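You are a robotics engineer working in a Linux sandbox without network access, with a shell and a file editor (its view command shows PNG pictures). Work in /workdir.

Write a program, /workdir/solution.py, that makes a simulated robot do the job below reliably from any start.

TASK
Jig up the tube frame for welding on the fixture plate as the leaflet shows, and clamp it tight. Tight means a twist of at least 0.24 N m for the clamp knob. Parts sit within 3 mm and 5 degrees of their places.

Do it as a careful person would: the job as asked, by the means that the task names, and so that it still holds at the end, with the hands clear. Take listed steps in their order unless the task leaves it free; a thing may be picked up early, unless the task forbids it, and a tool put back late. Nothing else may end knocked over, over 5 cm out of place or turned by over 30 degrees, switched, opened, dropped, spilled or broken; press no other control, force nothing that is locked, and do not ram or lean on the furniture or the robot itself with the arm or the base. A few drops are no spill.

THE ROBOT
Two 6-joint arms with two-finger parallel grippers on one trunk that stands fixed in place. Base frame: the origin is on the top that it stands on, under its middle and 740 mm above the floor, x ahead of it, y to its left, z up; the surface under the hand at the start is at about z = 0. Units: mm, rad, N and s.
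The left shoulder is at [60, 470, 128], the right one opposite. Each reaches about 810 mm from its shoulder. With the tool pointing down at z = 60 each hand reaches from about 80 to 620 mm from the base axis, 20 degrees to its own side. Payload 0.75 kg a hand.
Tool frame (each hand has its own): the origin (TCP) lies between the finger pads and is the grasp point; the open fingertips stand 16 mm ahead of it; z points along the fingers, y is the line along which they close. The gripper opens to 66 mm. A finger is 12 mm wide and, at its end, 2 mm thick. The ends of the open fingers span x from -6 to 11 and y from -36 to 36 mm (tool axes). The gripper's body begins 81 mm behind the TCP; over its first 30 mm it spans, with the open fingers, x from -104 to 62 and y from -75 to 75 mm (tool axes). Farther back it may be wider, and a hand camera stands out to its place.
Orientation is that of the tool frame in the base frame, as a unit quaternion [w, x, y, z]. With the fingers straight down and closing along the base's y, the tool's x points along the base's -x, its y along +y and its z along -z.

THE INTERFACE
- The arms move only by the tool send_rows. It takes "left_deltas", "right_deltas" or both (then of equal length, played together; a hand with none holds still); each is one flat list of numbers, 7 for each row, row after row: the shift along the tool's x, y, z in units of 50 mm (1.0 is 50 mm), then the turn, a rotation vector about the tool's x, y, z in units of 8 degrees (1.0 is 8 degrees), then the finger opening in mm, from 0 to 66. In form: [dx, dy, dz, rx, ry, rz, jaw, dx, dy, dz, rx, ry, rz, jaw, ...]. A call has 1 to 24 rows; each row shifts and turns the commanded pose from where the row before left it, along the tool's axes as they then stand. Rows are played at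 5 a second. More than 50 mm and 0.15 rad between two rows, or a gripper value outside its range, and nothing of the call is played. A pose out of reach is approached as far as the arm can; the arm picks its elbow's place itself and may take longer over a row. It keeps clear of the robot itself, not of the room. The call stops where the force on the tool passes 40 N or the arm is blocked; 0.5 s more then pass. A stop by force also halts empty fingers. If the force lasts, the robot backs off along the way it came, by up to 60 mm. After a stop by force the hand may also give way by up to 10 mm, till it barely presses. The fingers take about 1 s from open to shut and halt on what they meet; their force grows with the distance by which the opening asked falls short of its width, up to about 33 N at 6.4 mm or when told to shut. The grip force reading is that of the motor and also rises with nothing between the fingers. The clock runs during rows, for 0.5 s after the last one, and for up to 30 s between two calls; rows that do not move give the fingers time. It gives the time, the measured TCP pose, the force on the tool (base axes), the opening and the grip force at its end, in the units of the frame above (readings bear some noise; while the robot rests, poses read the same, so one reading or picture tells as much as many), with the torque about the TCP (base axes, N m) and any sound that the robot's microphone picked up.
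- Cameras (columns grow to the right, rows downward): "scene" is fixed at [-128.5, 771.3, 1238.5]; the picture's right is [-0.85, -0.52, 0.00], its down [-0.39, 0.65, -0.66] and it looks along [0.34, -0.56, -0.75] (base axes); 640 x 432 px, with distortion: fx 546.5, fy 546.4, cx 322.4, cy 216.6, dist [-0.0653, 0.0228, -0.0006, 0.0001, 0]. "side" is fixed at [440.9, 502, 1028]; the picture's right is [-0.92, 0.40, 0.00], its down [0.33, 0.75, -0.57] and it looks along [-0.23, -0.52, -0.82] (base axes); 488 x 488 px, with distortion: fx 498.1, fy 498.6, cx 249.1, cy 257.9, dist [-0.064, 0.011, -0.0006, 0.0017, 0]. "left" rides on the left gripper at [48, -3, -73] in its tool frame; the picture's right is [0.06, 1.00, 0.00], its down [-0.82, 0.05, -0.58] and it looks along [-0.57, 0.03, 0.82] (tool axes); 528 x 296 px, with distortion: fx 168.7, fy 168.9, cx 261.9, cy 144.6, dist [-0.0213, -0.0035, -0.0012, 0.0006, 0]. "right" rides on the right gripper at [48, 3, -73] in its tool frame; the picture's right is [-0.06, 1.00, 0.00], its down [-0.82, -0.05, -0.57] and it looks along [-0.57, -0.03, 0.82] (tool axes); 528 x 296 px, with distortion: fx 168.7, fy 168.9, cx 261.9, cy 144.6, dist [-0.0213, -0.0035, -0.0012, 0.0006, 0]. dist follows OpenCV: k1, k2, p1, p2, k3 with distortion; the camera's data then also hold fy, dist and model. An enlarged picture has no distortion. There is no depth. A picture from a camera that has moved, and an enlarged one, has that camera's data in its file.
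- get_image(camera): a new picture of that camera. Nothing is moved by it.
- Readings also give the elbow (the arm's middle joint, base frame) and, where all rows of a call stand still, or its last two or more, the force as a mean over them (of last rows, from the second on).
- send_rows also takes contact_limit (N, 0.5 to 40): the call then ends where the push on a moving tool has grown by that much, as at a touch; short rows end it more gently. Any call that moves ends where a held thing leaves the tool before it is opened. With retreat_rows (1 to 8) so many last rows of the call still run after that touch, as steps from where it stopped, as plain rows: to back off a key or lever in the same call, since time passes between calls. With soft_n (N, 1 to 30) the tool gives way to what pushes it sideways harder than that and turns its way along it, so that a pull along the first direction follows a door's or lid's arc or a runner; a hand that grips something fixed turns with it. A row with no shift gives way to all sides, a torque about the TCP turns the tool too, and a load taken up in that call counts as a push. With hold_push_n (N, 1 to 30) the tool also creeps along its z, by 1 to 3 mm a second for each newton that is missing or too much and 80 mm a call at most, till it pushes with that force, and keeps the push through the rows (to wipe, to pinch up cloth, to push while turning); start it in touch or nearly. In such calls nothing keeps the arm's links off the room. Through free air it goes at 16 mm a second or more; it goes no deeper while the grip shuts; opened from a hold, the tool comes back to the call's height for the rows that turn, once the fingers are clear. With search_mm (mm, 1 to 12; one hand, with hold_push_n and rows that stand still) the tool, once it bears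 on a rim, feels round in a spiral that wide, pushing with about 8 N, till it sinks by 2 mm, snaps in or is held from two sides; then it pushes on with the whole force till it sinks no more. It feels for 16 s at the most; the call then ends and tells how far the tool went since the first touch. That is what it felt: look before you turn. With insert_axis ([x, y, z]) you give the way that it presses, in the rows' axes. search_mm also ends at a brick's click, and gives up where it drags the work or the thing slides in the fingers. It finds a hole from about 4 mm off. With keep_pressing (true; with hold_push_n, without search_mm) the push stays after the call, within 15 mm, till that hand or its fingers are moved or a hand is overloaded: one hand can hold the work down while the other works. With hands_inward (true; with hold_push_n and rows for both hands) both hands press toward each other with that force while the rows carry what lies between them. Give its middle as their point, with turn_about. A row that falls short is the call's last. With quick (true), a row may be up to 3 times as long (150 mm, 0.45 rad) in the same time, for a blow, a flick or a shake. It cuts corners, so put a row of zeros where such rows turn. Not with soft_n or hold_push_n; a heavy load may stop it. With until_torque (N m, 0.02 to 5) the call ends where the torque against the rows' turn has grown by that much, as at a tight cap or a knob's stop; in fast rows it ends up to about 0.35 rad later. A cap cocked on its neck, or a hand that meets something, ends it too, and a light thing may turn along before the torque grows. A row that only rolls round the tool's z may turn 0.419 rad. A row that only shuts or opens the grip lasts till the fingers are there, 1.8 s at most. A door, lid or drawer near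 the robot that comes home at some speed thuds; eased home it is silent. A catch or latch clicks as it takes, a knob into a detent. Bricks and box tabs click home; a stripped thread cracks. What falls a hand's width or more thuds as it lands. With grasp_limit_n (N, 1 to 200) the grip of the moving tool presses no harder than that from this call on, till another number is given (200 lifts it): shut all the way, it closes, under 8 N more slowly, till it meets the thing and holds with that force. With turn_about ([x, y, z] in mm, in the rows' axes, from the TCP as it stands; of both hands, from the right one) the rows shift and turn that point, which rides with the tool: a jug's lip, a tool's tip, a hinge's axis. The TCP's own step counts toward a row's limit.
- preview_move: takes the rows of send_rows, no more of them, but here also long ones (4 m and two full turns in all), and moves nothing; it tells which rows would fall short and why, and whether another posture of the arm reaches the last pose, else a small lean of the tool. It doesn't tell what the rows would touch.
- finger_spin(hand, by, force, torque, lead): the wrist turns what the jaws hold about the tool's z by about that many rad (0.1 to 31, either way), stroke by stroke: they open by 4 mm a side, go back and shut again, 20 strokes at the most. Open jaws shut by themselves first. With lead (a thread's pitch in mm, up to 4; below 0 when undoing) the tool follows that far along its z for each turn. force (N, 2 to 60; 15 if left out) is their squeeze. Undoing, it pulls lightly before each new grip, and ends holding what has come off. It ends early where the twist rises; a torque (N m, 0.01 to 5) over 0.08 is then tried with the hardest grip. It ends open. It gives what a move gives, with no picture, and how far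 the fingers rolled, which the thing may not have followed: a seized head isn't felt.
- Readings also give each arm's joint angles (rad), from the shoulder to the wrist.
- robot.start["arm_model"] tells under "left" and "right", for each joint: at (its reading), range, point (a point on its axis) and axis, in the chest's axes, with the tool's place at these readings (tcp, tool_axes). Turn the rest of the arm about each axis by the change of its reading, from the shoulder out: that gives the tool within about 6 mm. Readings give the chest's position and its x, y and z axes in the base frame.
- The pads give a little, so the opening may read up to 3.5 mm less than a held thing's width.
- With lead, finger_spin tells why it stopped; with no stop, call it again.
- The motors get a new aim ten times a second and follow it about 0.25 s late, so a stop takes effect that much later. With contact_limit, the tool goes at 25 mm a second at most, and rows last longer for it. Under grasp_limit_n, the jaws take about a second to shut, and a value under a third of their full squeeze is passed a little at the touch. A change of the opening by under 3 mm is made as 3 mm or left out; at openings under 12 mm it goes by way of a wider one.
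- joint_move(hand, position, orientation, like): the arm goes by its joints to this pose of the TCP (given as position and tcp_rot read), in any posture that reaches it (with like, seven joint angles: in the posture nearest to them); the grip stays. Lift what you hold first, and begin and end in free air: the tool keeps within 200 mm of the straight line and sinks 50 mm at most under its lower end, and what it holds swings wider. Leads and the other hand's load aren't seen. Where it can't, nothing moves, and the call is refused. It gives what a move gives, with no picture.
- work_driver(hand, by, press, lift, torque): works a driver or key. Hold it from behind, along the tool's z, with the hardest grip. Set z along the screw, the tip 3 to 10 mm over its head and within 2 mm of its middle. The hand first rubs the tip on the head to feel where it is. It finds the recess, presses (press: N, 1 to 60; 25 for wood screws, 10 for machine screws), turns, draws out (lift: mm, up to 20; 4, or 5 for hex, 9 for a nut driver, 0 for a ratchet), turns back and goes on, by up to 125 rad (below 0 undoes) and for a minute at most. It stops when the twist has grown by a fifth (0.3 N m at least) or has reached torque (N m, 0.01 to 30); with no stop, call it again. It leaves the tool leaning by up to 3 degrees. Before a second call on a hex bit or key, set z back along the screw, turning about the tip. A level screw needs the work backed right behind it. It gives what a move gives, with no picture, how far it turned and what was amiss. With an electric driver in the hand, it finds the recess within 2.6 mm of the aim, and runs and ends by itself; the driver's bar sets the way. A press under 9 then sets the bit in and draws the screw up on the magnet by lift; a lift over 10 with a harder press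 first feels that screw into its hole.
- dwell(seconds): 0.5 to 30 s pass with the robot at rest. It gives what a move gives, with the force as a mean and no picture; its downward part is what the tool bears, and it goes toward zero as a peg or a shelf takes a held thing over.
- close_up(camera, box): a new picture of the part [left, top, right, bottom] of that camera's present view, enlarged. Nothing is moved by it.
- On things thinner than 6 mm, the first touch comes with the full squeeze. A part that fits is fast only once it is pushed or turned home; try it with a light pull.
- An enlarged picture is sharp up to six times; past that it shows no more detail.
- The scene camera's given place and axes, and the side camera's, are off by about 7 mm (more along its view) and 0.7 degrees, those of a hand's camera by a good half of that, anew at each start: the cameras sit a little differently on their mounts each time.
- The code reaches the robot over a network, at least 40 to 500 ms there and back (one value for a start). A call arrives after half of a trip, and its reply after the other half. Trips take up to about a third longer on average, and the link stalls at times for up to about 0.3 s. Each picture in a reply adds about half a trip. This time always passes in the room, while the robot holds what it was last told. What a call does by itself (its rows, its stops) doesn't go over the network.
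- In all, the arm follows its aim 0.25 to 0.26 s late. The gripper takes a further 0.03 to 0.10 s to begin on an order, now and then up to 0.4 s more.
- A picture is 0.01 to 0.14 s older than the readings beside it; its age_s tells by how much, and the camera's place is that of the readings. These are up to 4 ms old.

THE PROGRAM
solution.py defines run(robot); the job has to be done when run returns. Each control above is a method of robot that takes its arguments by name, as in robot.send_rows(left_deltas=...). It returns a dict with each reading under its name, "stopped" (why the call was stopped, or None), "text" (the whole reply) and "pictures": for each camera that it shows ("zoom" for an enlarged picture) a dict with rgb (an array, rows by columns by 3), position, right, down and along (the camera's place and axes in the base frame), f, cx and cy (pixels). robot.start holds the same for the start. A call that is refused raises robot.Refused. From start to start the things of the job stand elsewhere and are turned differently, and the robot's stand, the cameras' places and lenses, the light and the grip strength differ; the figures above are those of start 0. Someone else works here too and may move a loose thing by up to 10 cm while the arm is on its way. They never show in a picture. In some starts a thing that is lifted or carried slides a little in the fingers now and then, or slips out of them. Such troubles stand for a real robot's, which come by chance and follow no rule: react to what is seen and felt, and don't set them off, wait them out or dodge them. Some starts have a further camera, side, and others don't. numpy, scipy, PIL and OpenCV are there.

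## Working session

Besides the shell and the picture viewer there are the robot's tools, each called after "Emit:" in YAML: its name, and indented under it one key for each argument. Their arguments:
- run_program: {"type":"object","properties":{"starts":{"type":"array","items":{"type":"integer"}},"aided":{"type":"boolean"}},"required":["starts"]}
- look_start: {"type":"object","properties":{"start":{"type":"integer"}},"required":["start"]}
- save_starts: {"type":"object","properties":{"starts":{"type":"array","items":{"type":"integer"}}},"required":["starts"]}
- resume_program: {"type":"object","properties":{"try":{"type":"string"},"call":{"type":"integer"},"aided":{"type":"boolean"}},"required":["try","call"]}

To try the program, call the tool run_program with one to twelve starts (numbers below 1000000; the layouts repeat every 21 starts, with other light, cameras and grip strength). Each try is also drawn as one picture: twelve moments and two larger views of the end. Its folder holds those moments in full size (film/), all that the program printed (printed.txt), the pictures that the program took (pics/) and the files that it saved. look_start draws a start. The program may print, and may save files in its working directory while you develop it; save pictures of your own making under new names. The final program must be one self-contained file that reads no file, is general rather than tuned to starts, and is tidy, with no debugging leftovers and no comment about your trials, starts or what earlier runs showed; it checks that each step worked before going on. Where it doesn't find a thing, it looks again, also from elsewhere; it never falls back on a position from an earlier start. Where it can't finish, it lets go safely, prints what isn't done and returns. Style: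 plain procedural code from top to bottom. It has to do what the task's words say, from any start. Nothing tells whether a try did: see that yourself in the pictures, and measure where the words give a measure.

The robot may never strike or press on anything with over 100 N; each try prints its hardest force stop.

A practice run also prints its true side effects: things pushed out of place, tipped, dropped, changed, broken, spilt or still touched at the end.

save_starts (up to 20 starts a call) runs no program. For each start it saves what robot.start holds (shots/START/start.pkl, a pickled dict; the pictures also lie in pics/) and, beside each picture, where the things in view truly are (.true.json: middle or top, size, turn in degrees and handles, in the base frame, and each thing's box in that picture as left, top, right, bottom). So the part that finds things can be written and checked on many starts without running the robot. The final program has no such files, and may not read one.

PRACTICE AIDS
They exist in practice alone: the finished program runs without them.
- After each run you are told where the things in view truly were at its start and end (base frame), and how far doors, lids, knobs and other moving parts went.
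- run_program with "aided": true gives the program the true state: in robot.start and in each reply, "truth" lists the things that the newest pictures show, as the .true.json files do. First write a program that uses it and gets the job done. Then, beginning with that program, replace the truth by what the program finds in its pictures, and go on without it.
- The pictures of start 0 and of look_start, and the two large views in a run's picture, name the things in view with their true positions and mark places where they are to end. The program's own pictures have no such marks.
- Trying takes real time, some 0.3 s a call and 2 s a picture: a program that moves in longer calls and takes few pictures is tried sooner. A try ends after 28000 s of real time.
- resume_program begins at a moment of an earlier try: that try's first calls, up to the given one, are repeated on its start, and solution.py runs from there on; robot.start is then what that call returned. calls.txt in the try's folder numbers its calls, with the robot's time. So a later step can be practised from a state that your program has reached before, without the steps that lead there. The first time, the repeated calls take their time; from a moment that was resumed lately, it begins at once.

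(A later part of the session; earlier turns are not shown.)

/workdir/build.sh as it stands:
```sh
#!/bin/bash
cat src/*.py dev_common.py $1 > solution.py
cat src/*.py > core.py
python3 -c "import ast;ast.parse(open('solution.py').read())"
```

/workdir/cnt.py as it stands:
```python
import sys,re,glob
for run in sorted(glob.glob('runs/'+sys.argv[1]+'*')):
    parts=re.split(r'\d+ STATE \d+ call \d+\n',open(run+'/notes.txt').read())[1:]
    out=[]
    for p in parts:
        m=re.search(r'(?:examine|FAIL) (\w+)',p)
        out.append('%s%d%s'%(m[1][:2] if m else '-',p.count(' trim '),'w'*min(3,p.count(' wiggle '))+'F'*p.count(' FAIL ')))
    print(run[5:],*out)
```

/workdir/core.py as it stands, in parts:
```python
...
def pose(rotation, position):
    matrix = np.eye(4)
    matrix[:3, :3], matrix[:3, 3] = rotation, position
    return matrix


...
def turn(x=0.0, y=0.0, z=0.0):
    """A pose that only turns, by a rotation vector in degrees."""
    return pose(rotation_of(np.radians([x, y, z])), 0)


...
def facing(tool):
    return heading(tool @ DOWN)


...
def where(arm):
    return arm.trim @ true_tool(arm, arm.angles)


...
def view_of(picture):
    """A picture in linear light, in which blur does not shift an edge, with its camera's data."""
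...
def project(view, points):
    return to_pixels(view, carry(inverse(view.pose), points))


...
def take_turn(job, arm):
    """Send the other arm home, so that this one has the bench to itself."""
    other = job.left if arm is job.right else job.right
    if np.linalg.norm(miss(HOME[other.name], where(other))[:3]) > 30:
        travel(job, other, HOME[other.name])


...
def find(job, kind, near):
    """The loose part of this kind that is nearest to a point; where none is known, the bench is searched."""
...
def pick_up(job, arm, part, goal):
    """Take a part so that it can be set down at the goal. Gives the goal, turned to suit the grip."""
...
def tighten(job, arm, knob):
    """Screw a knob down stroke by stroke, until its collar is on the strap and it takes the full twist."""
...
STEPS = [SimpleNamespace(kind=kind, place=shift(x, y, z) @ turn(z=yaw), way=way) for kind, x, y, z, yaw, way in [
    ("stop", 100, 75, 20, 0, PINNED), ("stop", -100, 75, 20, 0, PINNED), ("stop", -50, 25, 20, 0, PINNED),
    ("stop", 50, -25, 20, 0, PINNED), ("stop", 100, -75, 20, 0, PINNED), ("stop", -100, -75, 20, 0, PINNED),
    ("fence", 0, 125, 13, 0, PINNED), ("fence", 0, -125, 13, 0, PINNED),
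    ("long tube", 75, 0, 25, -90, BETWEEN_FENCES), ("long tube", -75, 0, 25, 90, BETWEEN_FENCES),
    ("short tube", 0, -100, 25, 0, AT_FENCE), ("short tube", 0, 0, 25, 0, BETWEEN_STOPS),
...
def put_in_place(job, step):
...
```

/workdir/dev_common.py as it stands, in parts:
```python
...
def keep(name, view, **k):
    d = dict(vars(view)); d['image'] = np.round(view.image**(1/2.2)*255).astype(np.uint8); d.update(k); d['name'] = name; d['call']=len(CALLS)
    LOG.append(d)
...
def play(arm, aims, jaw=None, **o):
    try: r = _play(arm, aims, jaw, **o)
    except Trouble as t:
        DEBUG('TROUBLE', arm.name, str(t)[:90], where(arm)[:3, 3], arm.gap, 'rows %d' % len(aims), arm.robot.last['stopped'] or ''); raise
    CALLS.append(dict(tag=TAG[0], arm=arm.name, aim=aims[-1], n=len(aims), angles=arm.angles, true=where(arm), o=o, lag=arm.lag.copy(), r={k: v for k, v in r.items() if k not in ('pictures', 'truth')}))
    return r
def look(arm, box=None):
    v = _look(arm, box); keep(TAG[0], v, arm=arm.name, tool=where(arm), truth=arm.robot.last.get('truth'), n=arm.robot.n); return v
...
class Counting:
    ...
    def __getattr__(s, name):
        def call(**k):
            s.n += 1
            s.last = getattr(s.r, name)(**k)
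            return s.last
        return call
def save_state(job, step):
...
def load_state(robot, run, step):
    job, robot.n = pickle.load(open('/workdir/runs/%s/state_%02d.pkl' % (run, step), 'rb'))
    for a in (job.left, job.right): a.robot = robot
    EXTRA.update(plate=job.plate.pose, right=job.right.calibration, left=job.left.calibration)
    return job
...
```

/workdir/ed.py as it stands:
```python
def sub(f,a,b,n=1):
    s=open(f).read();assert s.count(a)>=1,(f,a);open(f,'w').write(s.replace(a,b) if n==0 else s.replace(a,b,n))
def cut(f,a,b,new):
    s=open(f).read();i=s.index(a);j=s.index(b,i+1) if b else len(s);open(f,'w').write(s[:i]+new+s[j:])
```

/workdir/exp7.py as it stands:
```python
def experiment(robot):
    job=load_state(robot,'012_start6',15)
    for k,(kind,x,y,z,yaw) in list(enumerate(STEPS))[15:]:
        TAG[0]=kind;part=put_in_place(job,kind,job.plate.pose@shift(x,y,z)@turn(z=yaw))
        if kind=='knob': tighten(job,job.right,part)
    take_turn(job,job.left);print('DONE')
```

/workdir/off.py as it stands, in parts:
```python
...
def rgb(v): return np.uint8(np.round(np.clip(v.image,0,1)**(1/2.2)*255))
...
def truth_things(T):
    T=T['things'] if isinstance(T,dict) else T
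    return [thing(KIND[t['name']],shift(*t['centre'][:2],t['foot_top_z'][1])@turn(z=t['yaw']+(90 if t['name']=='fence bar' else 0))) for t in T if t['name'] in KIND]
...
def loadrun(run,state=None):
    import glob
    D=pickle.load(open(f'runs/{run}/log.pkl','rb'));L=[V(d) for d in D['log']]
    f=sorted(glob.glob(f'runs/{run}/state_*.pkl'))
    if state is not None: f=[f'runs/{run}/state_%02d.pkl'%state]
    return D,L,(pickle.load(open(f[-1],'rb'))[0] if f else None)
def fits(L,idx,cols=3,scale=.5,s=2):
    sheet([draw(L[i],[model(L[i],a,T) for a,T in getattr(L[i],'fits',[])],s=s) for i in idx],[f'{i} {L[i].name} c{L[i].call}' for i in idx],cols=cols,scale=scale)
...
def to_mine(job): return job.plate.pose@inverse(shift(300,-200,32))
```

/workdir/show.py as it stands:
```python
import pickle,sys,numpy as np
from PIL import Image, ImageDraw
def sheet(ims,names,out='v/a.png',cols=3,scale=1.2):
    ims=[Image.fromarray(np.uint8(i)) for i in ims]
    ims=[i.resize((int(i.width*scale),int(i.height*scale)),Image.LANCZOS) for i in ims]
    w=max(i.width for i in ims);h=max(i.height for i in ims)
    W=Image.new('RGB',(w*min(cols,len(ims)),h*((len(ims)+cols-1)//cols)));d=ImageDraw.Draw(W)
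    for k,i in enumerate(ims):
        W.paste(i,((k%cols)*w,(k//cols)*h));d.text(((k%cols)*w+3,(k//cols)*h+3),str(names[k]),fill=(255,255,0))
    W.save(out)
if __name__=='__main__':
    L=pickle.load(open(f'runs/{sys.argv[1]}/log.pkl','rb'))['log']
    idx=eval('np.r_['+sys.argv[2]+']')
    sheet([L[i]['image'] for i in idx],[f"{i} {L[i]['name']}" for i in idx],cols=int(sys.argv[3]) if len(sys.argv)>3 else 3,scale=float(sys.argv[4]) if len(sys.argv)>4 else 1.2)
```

Emit:
run_program:
  starts: [12,13,14,15,16,17,18,19]
  aided: true

```text
start 12: the program ran to its end; ended at 911 s after 626 calls; force stops 0; side effects: none; picture: runs/023_start12/film.png
truly, at the start (base frame, mm): round stop middle [388.0, -394.0, 23.0], turned -88.0 degrees; round stop middle [390.0, -451.0, 23.0], turned -88.0 degrees; round stop middle [391.0, -508.0, 23.0], turned -88.0 degrees; round stop middle [443.0, -392.0, 23.0], turned -88.0 degrees; round stop middle [445.0, -449.0, 23.0], turned -88.0 degrees; round stop middle [446.0, -506.0, 23.0], turned -88.0 degrees; fence bar middle [268.0, -397.0, 20.0], turned -88.0 degrees; fence bar middle [270.0, -454.0, 20.0], turned -88.0 degrees; long tube middle [286.0, -9.0, 13.0], turned 5.0 degrees; long tube middle [297.0, 55.0, 13.0], turned -2.0 degrees; short tube middle [250.0, 104.0, 13.0], turned 4.0 degrees; short tube middle [416.0, 137.0, 13.0], turned -12.0 degrees; short tube middle [317.0, 214.0, 13.0], turned 6.0 degrees; clamp strap middle [474.0, -44.0, 5.0], turned -84.0 degrees; clamp strap middle [466.0, -254.0, 5.0], turned -88.0 degrees; clamp knob middle [226.0, -518.0, 41.0], turned -88.0 degrees
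truly, at the end (base frame, mm): round stop middle [400.0, -125.0, 35.0], turned -89.0 degrees; round stop middle [250.0, -175.0, 35.0], turned -88.0 degrees; round stop middle [400.0, -275.0, 35.0], turned -88.0 degrees; round stop middle [200.0, -125.0, 35.0], turned -87.0 degrees; round stop middle [350.0, -225.0, 35.0], turned -90.0 degrees; round stop middle [200.0, -275.0, 35.0], turned -88.0 degrees; fence bar middle [300.0, -75.0, 32.0], turned -90.0 degrees; fence bar middle [300.0, -325.0, 32.0], turned -90.0 degrees; long tube middle [376.0, -199.0, 45.0], turned 90.0 degrees; long tube middle [225.0, -200.0, 45.0], turned -90.0 degrees; short tube middle [301.0, -301.0, 45.0], turned 0.0 degrees; short tube middle [299.0, -200.0, 45.0], turned 0.0 degrees; short tube middle [300.0, -99.0, 45.0], turned 0.0 degrees; clamp strap middle [300.0, -125.0, 62.0], turned 0.0 degrees; clamp strap middle [300.0, -274.0, 62.0], turned -180.0 degrees; clamp knob middle [300.0, -275.0, 60.0], turned -124.0 degrees
DONE

start 13: the program ran to its end; ended at 858 s after 458 calls; force stops 0; side effects: none; picture: runs/023_start13/film.png
truly, at the start (base frame, mm): round stop middle [391.0, -400.0, 23.0], turned -81.0 degrees; round stop middle [401.0, -456.0, 23.0], turned -81.0 degrees; round stop middle [410.0, -512.0, 23.0], turned -81.0 degrees; round stop middle [445.0, -391.0, 23.0], turned -81.0 degrees; round stop middle [455.0, -447.0, 23.0], turned -81.0 degrees; round stop middle [464.0, -503.0, 23.0], turned -81.0 degrees; fence bar middle [273.0, -420.0, 20.0], turned -81.0 degrees; fence bar middle [282.0, -476.0, 20.0], turned -81.0 degrees; long tube middle [181.0, -20.0, 13.0], turned 11.0 degrees; long tube middle [293.0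, 57.0, 13.0], turned 4.0 degrees; short tube middle [258.0, 112.0, 13.0], turned -4.0 degrees; short tube middle [490.0, 90.0, 13.0], turned -4.0 degrees; short tube middle [328.0, 178.0, 13.0], turned -5.0 degrees; clamp strap middle [467.0, -45.0, 5.0], turned -77.0 degrees; clamp strap middle [479.0, -248.0, 5.0], turned -85.0 degrees; clamp knob middle [248.0, -545.0, 41.0], turned -81.0 degrees
truly, at the end (base frame, mm): round stop middle [200.0, -125.0, 35.0], turned -80.0 degrees; round stop middle [251.0, -175.0, 35.0], turned -79.0 degrees; round stop middle [200.0, -275.0, 35.0], turned -79.0 degrees; round stop middle [401.0, -125.0, 35.0], turned -79.0 degrees; round stop middle [350.0, -225.0, 35.0], turned -80.0 degrees; round stop middle [401.0, -274.0, 35.0], turned -79.0 degrees; fence bar middle [300.0, -75.0, 32.0], turned -90.0 degrees; fence bar middle [300.0, -325.0, 32.0], turned -90.0 degrees; long tube middle [376.0, -199.0, 45.0], turned 90.0 degrees; long tube middle [224.0, -199.0, 45.0], turned 90.0 degrees; short tube middle [301.0, -301.0, 45.0], turned 0.0 degrees; short tube middle [302.0, -201.0, 45.0], turned 1.0 degrees; short tube middle [302.0, -100.0, 45.0], turned 0.0 degrees; clamp strap middle [467.0, -45.0, 5.0], turned -77.0 degrees; clamp strap middle [479.0, -248.0, 5.0], turned -85.0 degrees; clamp knob middle [247.0, -545.0, 41.0], turned -81.0 degrees
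strap: the strap could not be measured
CRASH se Trouble("a pose is out of the %s arm's reach" % arm.name)
<run_path>.Trouble: a pose is out of the right arm's reach

start 14: the program ran to its end; ended at 686 s after 487 calls; force stops 0; side effects: none; picture: runs/023_start14/film.png
truly, at the start (base frame, mm): round stop middle [412.0, -417.0, 23.0], turned -89.0 degrees; round stop middle [414.0, -474.0, 23.0], turned -89.0 degrees; round stop middle [415.0, -531.0, 23.0], turned -89.0 degrees; round stop middle [467.0, -416.0, 23.0], turned -89.0 degrees; round stop middle [469.0, -473.0, 23.0], turned -89.0 degrees; round stop middle [470.0, -530.0, 23.0], turned -89.0 degrees; fence bar middle [292.0, -420.0, 20.0], turned -89.0 degrees; fence bar middle [294.0, -477.0, 20.0], turned -89.0 degrees; long tube middle [225.0, -3.0, 13.0], turned -4.0 degrees; long tube middle [287.0, 54.0, 13.0], turned 2.0 degrees; short tube middle [217.0, 120.0, 13.0], turned -1.0 degrees; short tube middle [402.0, 139.0, 13.0], turned -29.0 degrees; short tube middle [224.0, 196.0, 13.0], turned -6.0 degrees; clamp strap middle [486.0, -59.0, 5.0], turned -80.0 degrees; clamp strap middle [479.0, -258.0, 5.0], turned -101.0 degrees; clamp knob middle [250.0, -541.0, 41.0], turned -89.0 degrees
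truly, at the end (base frame, mm): round stop middle [400.0, -125.0, 35.0], turned -89.0 degrees; round stop middle [250.0, -175.0, 35.0], turned -89.0 degrees; round stop middle [400.0, -275.0, 35.0], turned -89.0 degrees; round stop middle [200.0, -125.0, 35.0], turned -88.0 degrees; round stop middle [350.0, -225.0, 35.0], turned -88.0 degrees; round stop middle [200.0, -275.0, 35.0], turned -88.0 degrees; fence bar middle [300.0, -75.0, 32.0], turned -90.0 degrees; fence bar middle [300.0, -325.0, 32.0], turned -90.0 degrees; long tube middle [376.0, -201.0, 45.0], turned -90.0 degrees; long tube middle [225.0, -199.0, 45.0], turned 90.0 degrees; short tube middle [301.0, -99.0, 45.0], turned 0.0 degrees; short tube middle [300.0, -200.0, 45.0], turned 0.0 degrees; short tube middle [300.0, -301.0, 45.0], turned 0.0 degrees; clamp strap middle [287.0, -126.0, 62.0], turned 0.0 degrees; clamp strap middle [479.0, -258.0, 5.0], turned -101.0 degrees; clamp knob middle [249.0, -541.0, 41.0], turned -89.0 degrees
short tube: the short tube is not where it was
short tube: something is in the way of the fingers
does not sit

start 15: the program ran to its end; ended at 1029 s after 594 calls; force stops 0; side effects: none; picture: runs/023_start15/film.png
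truly, at the start (base frame, mm): round stop middle [375.0, -418.0, 23.0], turned -94.0 degrees; round stop middle [371.0, -475.0, 23.0], turned -94.0 degrees; round stop middle [366.0, -532.0, 23.0], turned -94.0 degrees; round stop middle [430.0, -422.0, 23.0], turned -94.0 degrees; round stop middle [425.0, -479.0, 23.0], turned -94.0 degrees; round stop middle [421.0, -536.0, 23.0], turned -94.0 degrees; fence bar middle [255.0, -409.0, 20.0], turned -94.0 degrees; fence bar middle [251.0, -466.0, 20.0], turned -94.0 degrees; long tube middle [278.0, -4.0, 13.0], turned 7.0 degrees; long tube middle [280.0, 61.0, 13.0], turned -1.0 degrees; short tube middle [222.0, 121.0, 13.0], turned 1.0 degrees; short tube middle [389.0, 133.0, 13.0], turned 27.0 degrees; short tube middle [169.0, 176.0, 13.0], turned 2.0 degrees; clamp strap middle [475.0, -49.0, 5.0], turned -81.0 degrees; clamp strap middle [495.0, -296.0, 5.0], turned -89.0 degrees; clamp knob middle [201.0, -526.0, 41.0], turned -94.0 degrees
truly, at the end (base frame, mm): round stop middle [400.0, -125.0, 35.0], turned -95.0 degrees; round stop middle [250.0, -175.0, 35.0], turned -95.0 degrees; round stop middle [350.0, -225.0, 35.0], turned -96.0 degrees; round stop middle [200.0, -125.0, 35.0], turned -94.0 degrees; round stop middle [400.0, -275.0, 35.0], turned -95.0 degrees; round stop middle [200.0, -275.0, 35.0], turned -94.0 degrees; fence bar middle [300.0, -75.0, 32.0], turned -90.0 degrees; fence bar middle [300.0, -325.0, 32.0], turned -90.0 degrees; long tube middle [376.0, -199.0, 45.0], turned 90.0 degrees; long tube middle [225.0, -201.0, 45.0], turned -89.0 degrees; short tube middle [302.0, -301.0, 45.0], turned 0.0 degrees; short tube middle [302.0, -199.0, 45.0], turned 0.0 degrees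; short tube middle [302.0, -99.0, 45.0], turned 0.0 degrees; clamp strap middle [300.0, -125.0, 62.0], turned 180.0 degrees; clamp strap middle [300.0, -274.0, 62.0], turned 180.0 degrees; clamp knob middle [203.0, -526.0, 41.0], turned -94.0 degrees
knob: the right arm fell short of a pose
knob: the right arm fell short of a pose
knob: the right arm fell short of a pose
knob: the right arm fell short of a pose
CRASH ace
    raise Trouble("the %s could not be put in place" % kind)
<run_path>.Trouble: the knob could not be put in place

start 16: the program ran to its end; ended at 937 s after 648 calls; force stops 1, the hardest at 44 N; side effects: none; picture: runs/023_start16/film.png
truly, at the start (base frame, mm): round stop middle [418.0, -402.0, 23.0], turned -85.0 degrees; round stop middle [424.0, -459.0, 23.0], turned -85.0 degrees; round stop middle [429.0, -516.0, 23.0], turned -85.0 degrees; round stop middle [473.0, -397.0, 23.0], turned -85.0 degrees; round stop middle [478.0, -454.0, 23.0], turned -85.0 degrees; round stop middle [484.0, -511.0, 23.0], turned -85.0 degrees; fence bar middle [299.0, -413.0, 20.0], turned -85.0 degrees; fence bar middle [304.0, -470.0, 20.0], turned -85.0 degrees; long tube middle [213.0, -13.0, 13.0], turned 8.0 degrees; long tube middle [287.0, 51.0, 13.0], turned -1.0 degrees; short tube middle [204.0, 114.0, 13.0], turned -6.0 degrees; short tube middle [421.0, 135.0, 13.0], turned -19.0 degrees; short tube middle [175.0, 174.0, 13.0], turned 2.0 degrees; clamp strap middle [494.0, -39.0, 5.0], turned -86.0 degrees; clamp strap middle [497.0, -243.0, 5.0], turned -93.0 degrees; clamp knob middle [265.0, -537.0, 41.0], turned -85.0 degrees
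truly, at the end (base frame, mm): round stop middle [400.0, -125.0, 35.0], turned -84.0 degrees; round stop middle [250.0, -175.0, 35.0], turned -84.0 degrees; round stop middle [350.0, -225.0, 35.0], turned -84.0 degrees; round stop middle [200.0, -125.0, 35.0], turned -78.0 degrees; round stop middle [400.0, -275.0, 35.0], turned -85.0 degrees; round stop middle [200.0, -275.0, 35.0], turned -84.0 degrees; fence bar middle [300.0, -75.0, 32.0], turned -90.0 degrees; fence bar middle [300.0, -325.0, 32.0], turned -90.0 degrees; long tube middle [376.0, -199.0, 45.0], turned 90.0 degrees; long tube middle [224.0, -199.0, 45.0], turned -90.0 degrees; short tube middle [298.0, -301.0, 45.0], turned 0.0 degrees; short tube middle [301.0, -99.0, 45.0], turned 0.0 degrees; short tube middle [299.0, -199.0, 45.0], turned 0.0 degrees; clamp strap middle [301.0, -125.0, 62.0], turned 0.0 degrees; clamp strap middle [300.0, -275.0, 62.0], turned -180.0 degrees; clamp knob middle [300.0, -275.0, 60.0], turned -94.0 degrees
short tube: the fingers missed the short tube
short tube: the short tube is not where it was
knob: stopped in row 6 (right hand): the force on the tool passed 
DONE

start 17: the program ran to its end; ended at 1080 s after 688 calls; force stops 1, the hardest at 52 N; side effects: none; picture: runs/023_start17/film.png
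truly, at the start (base frame, mm): round stop middle [398.0, -403.0, 23.0], turned -88.0 degrees; round stop middle [400.0, -460.0, 23.0], turned -88.0 degrees; round stop middle [402.0, -517.0, 23.0], turned -88.0 degrees; round stop middle [452.0, -401.0, 23.0], turned -88.0 degrees; round stop middle [455.0, -458.0, 23.0], turned -88.0 degrees; round stop middle [457.0, -515.0, 23.0], turned -88.0 degrees; fence bar middle [278.0, -407.0, 20.0], turned -88.0 degrees; fence bar middle [280.0, -464.0, 20.0], turned -88.0 degrees; long tube middle [304.0, -11.0, 13.0], turned -2.0 degrees; long tube middle [275.0, 54.0, 13.0], turned -2.0 degrees; short tube middle [213.0, 114.0, 13.0], turned 3.0 degrees; short tube middle [496.0, 77.0, 13.0], turned -13.0 degrees; short tube middle [342.0, 210.0, 13.0], turned -22.0 degrees; clamp strap middle [458.0, -49.0, 5.0], turned -90.0 degrees; clamp strap middle [481.0, -273.0, 5.0], turned -85.0 degrees; clamp knob middle [237.0, -529.0, 41.0], turned -88.0 degrees
truly, at the end (base frame, mm): round stop middle [400.0, -125.0, 35.0], turned -87.0 degrees; round stop middle [250.0, -175.0, 35.0], turned -86.0 degrees; round stop middle [400.0, -275.0, 35.0], turned -86.0 degrees; round stop middle [200.0, -125.0, 35.0], turned -87.0 degrees; round stop middle [350.0, -225.0, 35.0], turned -86.0 degrees; round stop middle [200.0, -275.0, 35.0], turned -86.0 degrees; fence bar middle [300.0, -75.0, 32.0], turned -90.0 degrees; fence bar middle [300.0, -325.0, 32.0], turned -90.0 degrees; long tube middle [376.0, -200.0, 45.0], turned -90.0 degrees; long tube middle [225.0, -199.0, 45.0], turned -90.0 degrees; short tube middle [300.0, -301.0, 45.0], turned 0.0 degrees; short tube middle [301.0, -199.0, 45.0], turned 0.0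 degrees; short tube middle [300.0, -99.0, 45.0], turned 0.0 degrees; clamp strap middle [300.0, -125.0, 62.0], turned -180.0 degrees; clamp strap middle [300.0, -274.0, 62.0], turned -180.0 degrees; clamp knob middle [300.0, -275.0, 60.0], turned -77.0 degrees
knob: stopped in row 5 (right hand): the force on the tool passed 
DONE

start 18: the program ran to its end; ended at 970 s after 647 calls; force stops 0; side effects: none; picture: runs/023_start18/film.png
truly, at the start (base frame, mm): round stop middle [419.0, -427.0, 23.0], turned -92.0 degrees; round stop middle [417.0, -484.0, 23.0], turned -92.0 degrees; round stop middle [415.0, -541.0, 23.0], turned -92.0 degrees; round stop middle [474.0, -429.0, 23.0], turned -92.0 degrees; round stop middle [472.0, -486.0, 23.0], turned -92.0 degrees; round stop middle [470.0, -543.0, 23.0], turned -92.0 degrees; fence bar middle [299.0, -423.0, 20.0], turned -92.0 degrees; fence bar middle [297.0, -480.0, 20.0], turned -92.0 degrees; long tube middle [250.0, -1.0, 13.0], turned 1.0 degrees; long tube middle [313.0, 48.0, 13.0], turned 2.0 degrees; short tube middle [155.0, 109.0, 13.0], turned 6.0 degrees; short tube middle [401.0, 135.0, 13.0], turned -1.0 degrees; short tube middle [210.0, 200.0, 13.0], turned 12.0 degrees; clamp strap middle [454.0, -37.0, 5.0], turned -89.0 degrees; clamp strap middle [480.0, -251.0, 5.0], turned -98.0 degrees; clamp knob middle [250.0, -541.0, 41.0], turned -92.0 degrees
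truly, at the end (base frame, mm): round stop middle [400.0, -125.0, 35.0], turned -92.0 degrees; round stop middle [250.0, -175.0, 35.0], turned -93.0 degrees; round stop middle [400.0, -275.0, 35.0], turned -94.0 degrees; round stop middle [200.0, -125.0, 35.0], turned -93.0 degrees; round stop middle [350.0, -225.0, 35.0], turned -94.0 degrees; round stop middle [200.0, -275.0, 35.0], turned -92.0 degrees; fence bar middle [300.0, -75.0, 32.0], turned -90.0 degrees; fence bar middle [300.0, -325.0, 32.0], turned -90.0 degrees; long tube middle [376.0, -199.0, 45.0], turned 90.0 degrees; long tube middle [225.0, -199.0, 45.0], turned 90.0 degrees; short tube middle [300.0, -301.0, 45.0], turned 0.0 degrees; short tube middle [302.0, -200.0, 45.0], turned 0.0 degrees; short tube middle [301.0, -99.0, 45.0], turned 0.0 degrees; clamp strap middle [300.0, -125.0, 62.0], turned 0.0 degrees; clamp strap middle [300.0, -274.0, 62.0], turned 180.0 degrees; clamp knob middle [300.0, -125.0, 60.0], turned -117.0 degrees
DONE

start 19: the program ran to its end; ended at 662 s after 443 calls; force stops 1, the hardest at 40 N; side effects: none; picture: runs/023_start19/film.png
truly, at the start (base frame, mm): round stop middle [377.0, -400.0, 23.0], turned -87.0 degrees; round stop middle [379.0, -457.0, 23.0], turned -87.0 degrees; round stop middle [382.0, -514.0, 23.0], turned -87.0 degrees; round stop middle [432.0, -398.0, 23.0], turned -87.0 degrees; round stop middle [434.0, -455.0, 23.0], turned -87.0 degrees; round stop middle [437.0, -512.0, 23.0], turned -87.0 degrees; fence bar middle [257.0, -406.0, 20.0], turned -87.0 degrees; fence bar middle [260.0, -463.0, 20.0], turned -87.0 degrees; long tube middle [295.0, -5.0, 13.0], turned 0.0 degrees; long tube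 middle [270.0, 49.0, 13.0], turned 6.0 degrees; short tube middle [232.0, 111.0, 13.0], turned -8.0 degrees; short tube middle [454.0, 138.0, 13.0], turned 27.0 degrees; short tube middle [342.0, 213.0, 13.0], turned 4.0 degrees; clamp strap middle [456.0, -24.0, 5.0], turned -87.0 degrees; clamp strap middle [474.0, -214.0, 5.0], turned -90.0 degrees; clamp knob middle [217.0, -528.0, 41.0], turned -87.0 degrees
truly, at the end (base frame, mm): round stop middle [200.0, -125.0, 35.0], turned -88.0 degrees; round stop middle [250.0, -175.0, 35.0], turned -88.0 degrees; round stop middle [200.0, -275.0, 35.0], turned -88.0 degrees; round stop middle [400.0, -125.0, 35.0], turned -88.0 degrees; round stop middle [350.0, -225.0, 35.0], turned -89.0 degrees; round stop middle [400.0, -275.0, 35.0], turned -88.0 degrees; fence bar middle [300.0, -75.0, 32.0], turned -90.0 degrees; fence bar middle [300.0, -325.0, 32.0], turned -90.0 degrees; long tube middle [376.0, -199.0, 45.0], turned 90.0 degrees; long tube middle [225.0, -201.0, 45.0], turned 91.0 degrees; short tube middle [302.0, -301.0, 45.0], turned 0.0 degrees; short tube middle [299.0, -99.0, 45.0], turned 0.0 degrees; short tube middle [301.0, -201.0, 45.0], turned 1.0 degrees; clamp strap middle [456.0, -24.0, 5.0], turned -87.0 degrees; clamp strap middle [474.0, -214.0, 5.0], turned -90.0 degrees; clamp knob middle [218.0, -528.0, 41.0], turned -87.0 degrees
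strap: the right arm fell short of a pose
CRASH on the tool passed its limit at 40 N (the readings are from after the stop); the commanded pose is now the measured one
```

```bash
cd /workdir && python3 cnt.py 023; for s in 13 15 19 16 17; do echo == $s; grep -B5 -m1 "TROUBLE\|FAIL strap\|FAIL knob" runs/023_start$s/notes.txt | cut -c1-200; done; python3 - <<'E'
import re
for s in (15,19):
    L=open(f'runs/023_start{s}/calls.txt').read().split('\n');print(len(L),L[-3][:300])
E
```

```text
023_start12 st2 st2 st2 st2 st2 st2 fe2w fe2 lo2 lo2 sh2 sh2 sh2 st2 st2 kn2 kn2
023_start13 st2 st2 st2w st2w st2 st2 fe2 fe2 lo2 lo2 sh2 sh2 sh2w st0F
023_start14 st2 st2 st2 st2 st2 st2 fe2w fe2w lo2 lo2 sh2FF sh2 sh2 st2
023_start15 st2 st2 st2 st2w st2 st2 fe2w fe2 lo2 lo2 sh2 sh2 sh2 st2 st2 kn2 kn0FFFF
023_start16 st2 st2 st2 st2w st2 st2 fe2 fe2 lo2 lo2 sh2 sh2FF sh2 st2 st2 kn2 kn2F
023_start17 st2w st2 st2 st2 st2 st2 fe2 fe2 lo2 lo2 sh2 sh2 sh2 st2 st2 kn2 kn8F
023_start18 st2 st2 st2w st2 st2 st2 fe2 fe2 lo2 lo2 sh2 sh2 sh2 st2 st2 kn3 kn2
023_start19 st2 st2 st2 st2 st2 st2 fe2w fe2 lo2 lo2 sh2 sh2 sh2 st0F
== 13
320 measure short tube sh0.84 n81 #121 [-2.2 0.0 0.0 0.1 0.3 0.0] [2.2 100.0 25.0]
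320 STATE 13 call 445
321 examine strap sh0.74 n223 #123
322 examine strap sh1.00 n298 #125
323 examine strap sh0.72 n219 #127
323 FAIL strap the strap could not be measured call 456
== 15
387 twist knob 0.9 0.35 33.9
388 twist knob 0.9 0.38 33.9
389 twist knob 1.0 0.44 33.9
393 STATE 16 call 550
394 examine knob sh0.61 n82 #152
397 TROUBLE right the right arm fell short of a pose [204.2 -522.1 86.5] 56.0 rows 6 
== 19
307 trim plate sh0.93 n179 #120 [0.7 0.1 0.6 0.1 0.1 0.0]
307 measure short tube sh1.00 n97 #121 [1.7 -0.8 0.1 0.1 -0.4 0.0] [-1.7 100.8 25.1]
307 STATE 13 call 432
308 examine strap sh0.38 n112 #123
309 examine strap sh1.00 n295 #125
309 TROUBLE right the right arm fell short of a pose [462.9 -60.8 86.4] 44.4 rows 25 
== 16
397 measure knob sh0.56 n69 #153 [-0.1 -0.0 -1.0 -0.0 0.0 8.2] [0.2 75.2 62.9]
401 twist knob 0.4 0.37 34.0
402 twist knob 0.5 0.43 33.7
406 STATE 16 call 565
407 examine knob sh0.62 n83 #155
410 TROUBLE right stopped in row 6 (right hand): the force on the tool passed its limit at 44 N (the reading [283.2 -534.3 94.1] 56.1 rows 6 stopped in row 6 (right hand): the force on the tool passed
== 17
378 measure knob sh0.63 n75 #152 [0.0 -0.0 -1.0 0.2 -0.0 37.7] [0.8 75.2 62.2]
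382 twist knob 0.4 0.40 34.8
383 twist knob 0.5 0.55 34.8
387 STATE 16 call 546
388 examine knob sh0.62 n84 #154
391 TROUBLE right stopped in row 5 (right hand): the force on the tool passed its limit at 52 N (the reading [245.1 -521.5 93.4] 55.9 rows 6 stopped in row 5 (right hand): the force on the tool passed
594 592 1027.0 s send_rows
444 442 659.8 s close_up
```

```bash
cd /workdir && cat > an31.py <<'E'
from off import *
for s,n in ((15,397),(16,410),(17,391),(19,309),(13,323)):
    D,L,job=loadrun(f'023_start{s}');C=D['calls'];a=job.right
    print('==',s,'wall',a.wall,[ (p.kind,p.pose[:3,3].round()) for p in job.loose])
    for c in C[n-3:n]:
        T=c['true'];print(T[:3,3].round(),'yaw %.0f pitch %.0f'%(facing(T),np.degrees(np.arcsin(-(turn(z=facing(T))[:3,0]@T[:3,2])))),c['angles'],c['r']['right_force'],c['n'])
E
python3 an31.py; python3 -c "
from off import *
ims=[]
for s in (15,16,17,19):
    D,L,job=loadrun(f'023_start{s}');ims.append(rgb([v for v in L if v.name.startswith('scene')][-1 if s!=15 else 0]))
sheet(ims,[15,16,17,19],cols=2,scale=1.2)"
```

```text
== 15 wall -590.0 [('knob', array([ 198., -522.,   75.]))]
[ 201. -522.  110.] yaw -88 pitch -34 [ 0.41 -0.59  2.63 -0.6   1.34  2.12] [-0.8, 1.2, 4.7] 1
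[ 200. -524.  101.] yaw -89 pitch -35 [ 0.4  -0.56  2.66 -0.6   1.31  2.15] [1.1, -0.2, 5.4] 4
[ 203. -520.   96.] yaw -89 pitch -34 [ 0.42 -0.56  2.67 -0.6   1.27  2.16] [6.6, 2.6, 0.7] 4
== 16 wall -594.0 [('knob', array([ 276., -536.,   75.]))]
[ 278. -535.  112.] yaw -89 pitch -35 [ 0.22 -0.32  2.43 -0.64  1.27  1.98] [0.1, 1.7, 3.5] 1
[ 278. -535.  103.] yaw -89 pitch -35 [ 0.22 -0.29  2.45 -0.65  1.24  2.01] [0.4, -0.1, 3.4] 4
[ 279. -533.   98.] yaw -89 pitch -35 [ 0.23 -0.28  2.46 -0.65  1.22  2.02] [1.2, -0.5, 3.8] 4
== 17 wall -586.0 [('knob', array([ 240., -522.,   75.]))]
[ 243. -522.  112.] yaw -90 pitch -34 [ 0.33 -0.42  2.51 -0.65  1.29  2.17] [0.1, 1.6, 3.4] 1
[ 243. -522.  103.] yaw -90 pitch -34 [ 0.32 -0.4   2.53 -0.65  1.26  2.19] [-0.5, 0.2, 4.2] 5
[ 242. -521.   99.] yaw -90 pitch -34 [ 0.33 -0.4   2.55 -0.66  1.24  2.21] [4.2, 1.2, 1.0] 4
== 19 wall -604.0 [('knob', array([ 282., -532.,   75.])), ('knob', array([ 210., -534.,   75.])), ('strap', array([451., -33.,  10.])), ('strap', array([ 467., -233.,   10.]))]
[ 268. -107.  129.] yaw -1 pitch 0 [1.05 0.23 1.59 0.06 1.26 1.08] [1.1, 1.4, -4.9] 4
[452. -35.  74.] yaw -87 pitch -0 [0.84 1.04 0.36 0.06 1.68 2.37] [-10.7, -12.8, -1.7] 15
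[470. -86.  84.] yaw 92 pitch -0 [ 0.75  0.82  0.76  0.06  1.5  -0.83] [15.7, 14.8, 0.8] 27
== 13 wall -594.0 [('knob', array([ 316., -532.,   75.])), ('knob', array([ 244., -542.,   75.])), ('strap', array([459., -41.,  10.])), ('strap', array([ 471., -241.,   10.]))]
[461. -40.  81.] yaw -78 pitch 0 [ 0.82  1.05  0.33 -0.    1.71  2.18] [-8.6, -9.8, -1.3] 14
[ 479. -103.   85.] yaw 103 pitch 0 [ 0.72  0.82  0.77 -0.    1.54 -1.07] [14.1, 12.8, 1.9] 25
[460. -46.  77.] yaw -77 pitch -0 [0.81 1.06 0.33 0.   1.74 2.15] [8.0, 7.8, -0.1] 25
```

View /workdir/v/a.png

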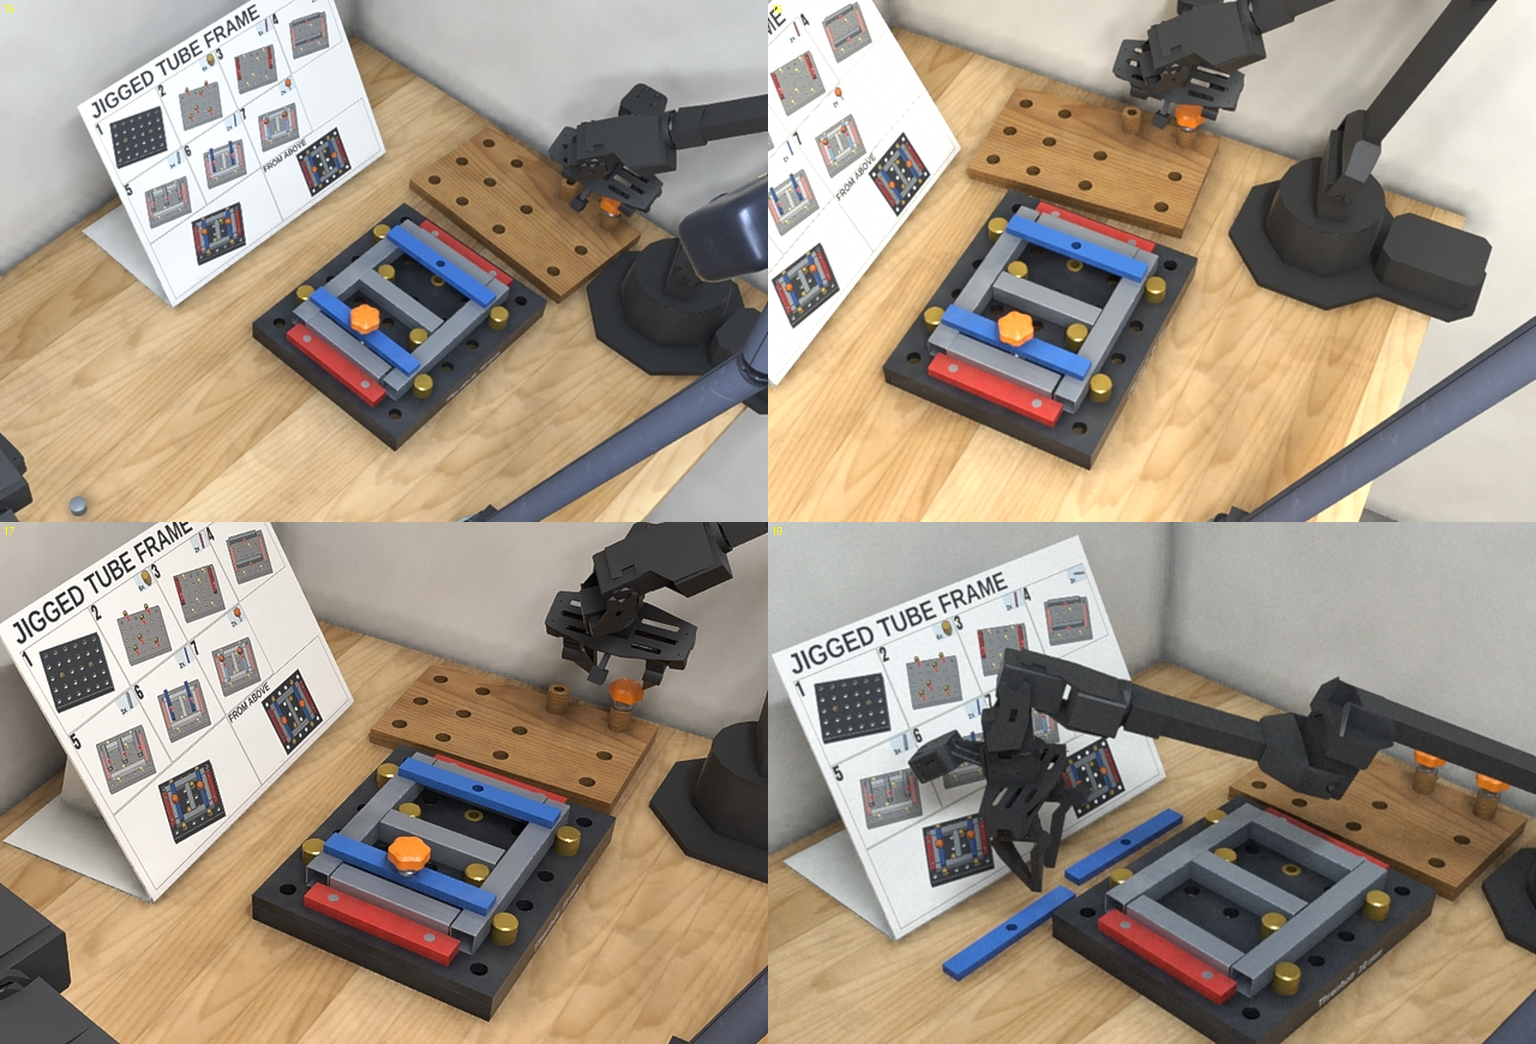

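```bash
cd /workdir && python3 - <<'E'
from ed import *
sub('dev_common.py',"arm.robot.last['stopped'] or ''); raise","np.array(arm.robot.last.get(arm.name+'_force',[0])), np.array(arm.robot.last.get(arm.name+'_moment',[0]))*10, arm.robot.said[:330].replace('\\n',' ')); raise")
sub('dev_common.py',"            return s.last\n","            if name=='send_rows': s.said = s.last['text']\n            return s.last\n")
open('exp7.py','w').write('''def experiment(robot):
    run,k0=open('/workdir/resume.txt').read().split();k0=int(k0)
    job=load_state(robot,run,k0)
    for k,step in list(enumerate(STEPS))[k0:]:
        TAG[0]=step.kind;part=put_in_place(job,step)
        if step.kind=='knob': tighten(job,job.right,part)
    take_turn(job,job.left);print('DONE')
''')
open('exp10.py','w').write('''def experiment(robot):
    job=load_state(robot,'023_start16',16);arm=job.right
    try: pick_up(job,arm,find(job,'knob',np.zeros(3)),job.plate.pose@STEPS[16].place)
    except Trouble: print(robot.said[:700]);print(robot.last['right_force'],robot.last['right_moment'],robot.last['right_elbow'])
    v=view_of(robot.start['pictures']['scene']) if 'scene' in robot.start.get('pictures',{}) else view_of(robot.get_image(camera='scene')['pictures']['scene'])
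    u=project(v,[where(arm)[:3,3]+[0,0,60]])[0]
    keep('s',view_of(robot.close_up(camera='scene',box=[int(u[0]-60),int(u[1]-40),int(u[0]+60),int(u[1]+41)])['pictures']['zoom']))
    look(arm)
''')
E
./build.sh exp10.py
```

```text
(no output)
```

Emit:
resume_program:
  try: "023_start16"
  call: 565

```text
start 16: the program ran to its end; ended at 809 s after 14 calls; force stops 0; side effects: jig knob0 is still touched; picture: runs/024_start16/film.png
truly, at the start (base frame, mm): round stop middle [418.0, -402.0, 23.0], turned -85.0 degrees; round stop middle [424.0, -459.0, 23.0], turned -85.0 degrees; round stop middle [429.0, -516.0, 23.0], turned -85.0 degrees; round stop middle [473.0, -397.0, 23.0], turned -85.0 degrees; round stop middle [478.0, -454.0, 23.0], turned -85.0 degrees; round stop middle [484.0, -511.0, 23.0], turned -85.0 degrees; fence bar middle [299.0, -413.0, 20.0], turned -85.0 degrees; fence bar middle [304.0, -470.0, 20.0], turned -85.0 degrees; long tube middle [213.0, -13.0, 13.0], turned 8.0 degrees; long tube middle [287.0, 51.0, 13.0], turned -1.0 degrees; short tube middle [204.0, 114.0, 13.0], turned -6.0 degrees; short tube middle [421.0, 135.0, 13.0], turned -19.0 degrees; short tube middle [175.0, 174.0, 13.0], turned 2.0 degrees; clamp strap middle [494.0, -39.0, 5.0], turned -86.0 degrees; clamp strap middle [497.0, -243.0, 5.0], turned -93.0 degrees; clamp knob middle [265.0, -537.0, 41.0], turned -85.0 degrees
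truly, at the end (base frame, mm): round stop middle [400.0, -125.0, 35.0], turned -84.0 degrees; round stop middle [250.0, -175.0, 35.0], turned -84.0 degrees; round stop middle [350.0, -225.0, 35.0], turned -84.0 degrees; round stop middle [200.0, -125.0, 35.0], turned -78.0 degrees; round stop middle [400.0, -275.0, 35.0], turned -85.0 degrees; round stop middle [200.0, -275.0, 35.0], turned -84.0 degrees; fence bar middle [300.0, -75.0, 32.0], turned -90.0 degrees; fence bar middle [300.0, -325.0, 32.0], turned -90.0 degrees; long tube middle [376.0, -199.0, 45.0], turned 90.0 degrees; long tube middle [224.0, -199.0, 45.0], turned -90.0 degrees; short tube middle [298.0, -301.0, 45.0], turned 0.0 degrees; short tube middle [301.0, -99.0, 45.0], turned 0.0 degrees; short tube middle [299.0, -199.0, 45.0], turned 0.0 degrees; clamp strap middle [301.0, -125.0, 62.0], turned 0.0 degrees; clamp strap middle [299.0, -275.0, 62.0], turned -180.0 degrees; clamp knob middle [279.0, -536.0, 92.0], turned -83.0 degrees
```

```bash
cd /workdir && cat > an32.py <<'E'
from off import *
for s,i in ((15,152),(16,155),(17,154)):
    D,L,job=loadrun(f'023_start{s}');G=to_mine(job)
    print(s,'fit',L[i].fits[-1][1][:3,3],[[(G@t.pose)[:3,3].round() for t in truth_things(L[j].truth) if t.kind=='knob' and t.pose[1,3]<-400] for j in (i,i+1)])
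D,L,job=loadrun('024_start16')
for c in D['calls']:
    T=c['true'];print(T[:3,3].round(1),c['aim'][:3,3].round(),c['angles'],c['r']['right_force'],c['n'])
print(D['calls'][-3]['r']['text'][:400])
E
python3 an32.py; grep -A12 "TROUBLE" runs/023_start17/notes.txt | cut -c1-150 | tail -11
```

```text
15 fit [ 193.45 -523.21   75.1 ] [[array([ 192., -523.,   75.])], [array([ 194., -523.,   75.])]]
16 fit [ 271.16 -535.27   75.13] [[array([ 272., -536.,   75.])], [array([ 272., -537.,   76.])]]
17 fit [ 235.33 -522.99   75.15] [[array([ 236., -522.,   75.])], [array([ 236., -523.,   76.])]]
[ 287.3 -524.9  135.3] [ 271. -530.  135.] [ 0.25 -0.33  2.36 -0.61  1.34  1.94] [0.0, 0.9, 4.1] 24
[ 277.8 -535.3  111.6] [ 261. -541.  112.] [ 0.22 -0.32  2.43 -0.64  1.27  1.98] [-0.8, 0.6, 3.3] 1
[ 278.  -535.2  103.5] [ 261. -540.  104.] [ 0.22 -0.3   2.45 -0.65  1.24  2.01] [1.4, 0.6, 4.3] 4
[ 278.6 -533.6   97.3] [ 262. -538.   99.] [ 0.23 -0.28  2.46 -0.65  1.22  2.03] [1.0, -0.1, 3.7] 4
[ 277.5 -533.3   80.9] [ 260. -538.   81.] [ 0.23 -0.24  2.49 -0.67  1.16  2.07] [1.0, 0.4, 3.1] 6
[ 277.4 -532.9   78.3] [ 260. -538.   79.] [ 0.23 -0.23  2.5  -0.67  1.16  2.08] [0.4, 0.4, 4.7] 3
[ 276.5 -532.7   77.7] [ 260. -538.   79.] [ 0.23 -0.23  2.5  -0.67  1.15  2.08] [-3.7, 0.4, 5.0] 1
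[ 286.4 -532.2  128.9] [ 272. -536.  138.] [ 0.22 -0.34  2.38 -0.63  1.3   1.92] [0.3, -0.2, -7.1] 10
time: 803.8
left_position: [291.6, 442.7, 242.3]
left_tcp_rot: [0.017, 0.002, 1.0, 0.022]
left_force: [0.2, -0.7, 0.0]
left_mean force: [-0.15, -0.05, 0.18]
left_moment: [-0.03, 0.0, -0.02]
left_finger_gap: 39.4
left_finger_force: 0.1
left_joint angles: [0.157, -0.433, 0.0, 1.95, -0.047, 1.6, 0.15]
left_elbow: [-10.9, 481.1, 425.1]
right_position: [271.2, -537.2, 80.5]
right_tcp_rot: [0.203, 0.643
394 examine knob sh0.63 n85 #157
399 grasp knob [0.8 -0.4 -0.8] [0.4 0.6 0.6 -0.2 -0.1 -0.4] 34.0 pitch 35 yaw -90
399 grip knob sh0.62 n110 #158 [0.7 0.8 -0.1 0.0 0.1 -0.1] / 0.62 0.62
402 bring knob [1.6 -2.1 2.3 1.6 -2.1 2.3] 2.1
402 trim plate sh1.00 n23 #159 [-0.3 -0.3 0.4 -0.0 0.0 0.0]
402 grip knob sh0.85 n151 #160 [-0.4 -0.2 -0.0 0.1 0.1 -0.1] / 0.85 0.84
402 strap knob sh1.00 n134 #160 [1.1 -0.3 -0.0 -0.0 0.0 0.1]
403 bring knob [1.6 0.4 1.9 1.6 0.4 1.9] 2.9
404 bring knob [3.9 -1.3 1.8 3.9 -1.3 1.8] -4.3
405 bring knob [2.4 0.5 2.2 2.4 0.5 2.2] 4.2
406 bring knob [2.9 1.0 1.1 2.9 1.0 1.1] -5.6
```

```bash
cd /workdir && grep -v "bring\|trim" runs/023_start14/notes.txt | awk '/STATE 10/,/STATE 11/' | cut -c1-140 | head -12;  grep -v "bring\|trim" runs/023_start14/notes.txt | tail -7 | cut -c1-140; echo; grep -v "bring\|trim" runs/023_start16/notes.txt | awk '/STATE 11/,/STATE 12/' | cut -c1-140 | head -12; grep -v "bring\|trim" runs/022_start9/notes.txt | awk '/STATE 10/,/STATE 11/' | cut -c1-140 | head -6
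```

```text
204 STATE 10 call 299
206 FAIL short tube the short tube is not where it was call 302
209 examine short tube sh0.86 n177 #95
212 FAIL short tube something is in the way of the fingers call 311
215 examine short tube sh0.87 n180 #98
219 grasp short tube [1.3 -0.1 -0.9] [-1.6 -0.3 0.2 -0.1 0.1 0.3] 24.1 pitch 0 yaw -5
219 grip short tube sh0.70 n62 #99 [0.3 -0.1 -0.0 -0.0 0.1 0.6] / 0.70 0.70
228 examine short tube sh0.92 n210 #101
232 grasp short tube [0.8 1.4 0.5] [-1.0 1.5 -2.5 -0.1 -0.0 -0.0] 24.5 pitch 0 yaw -0
232 grip short tube sh0.67 n62 #102 [-0.3 -0.1 -0.1 0.0 -0.0 -0.5] / 0.67 0.67
235 grip short tube sh0.69 n64 #104 [-0.6 -0.3 0.6 0.0 0.4 -0.0] / 0.69 0.74
246 seated short tube [-0.2 -0.4 -0.6 0.2 0.0 -0.4]
328 STATE 13 call 465
329 examine strap sh0.68 n191 #135
334 grasp strap [-0.3 0.1 0.2] [0.8 0.1 -1.6 -0.2 0.1 -0.2] 21.7 pitch 0 yaw -80
334 grip strap sh0.60 n65 #136 [-0.5 -1.5 0.4 -0.0 0.0 0.3] / 0.60 0.60
337 grip strap sh0.60 n66 #138 [-0.1 0.7 0.2 -0.0 -0.1 -0.0] / 0.60 0.54
339 seated strap [0.2 -0.5 -0.1 0.1 -0.1 -0.1]
343 measure strap sh0.67 n115 #140 [-6.2 -1.2 -0.6 -0.0 -0.2 0.1] [-6.2 73.8 34.4]

235 STATE 11 call 340
237 examine short tube sh0.68 n141 #103
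242 grasp short tube [-0.0 1.5 -0.1] [0.4 1.3 -0.3 -0.3 0.2 0.2] 24.1 pitch 0 yaw 2
242 grip short tube sh0.79 n59 #104 [-1.3 -0.1 -0.2 0.0 -0.2 -0.0] / 0.79 0.79
251 examine short tube sh0.89 n203 #106
257 FAIL short tube the fingers missed the short tube call 367
260 FAIL short tube the short tube is not where it was call 372
263 examine short tube sh0.84 n191 #111
267 grasp short tube [-0.5 0.5 0.4] [0.3 1.0 -1.9 -0.4 -0.1 -0.0] 24.1 pitch 0 yaw 0
267 grip short tube sh0.88 n78 #112 [-1.0 0.5 0.2 -0.0 0.1 -0.1] / 0.88 0.88
270 grip short tube sh0.79 n71 #114 [0.2 -0.1 0.1 -0.0 0.0 0.0] / 0.79 0.79
276 seated short tube [-0.8 0.5 -0.2 0.1 -0.2 0.2]
195 STATE 10 call 290
197 FAIL short tube the short tube is not where it was call 293
200 examine short tube sh0.91 n186 #95
204 grasp short tube [0.3 -0.1 -0.9] [-0.3 -0.5 -0.4 0.1 -0.0 -0.1] 24.4 pitch 0 yaw -1
204 grip short tube sh0.87 n77 #96 [-0.0 0.0 -0.2 0.0 -0.0 -0.2] / 0.87 0.87
213 examine short tube sh0.90 n205 #98
```

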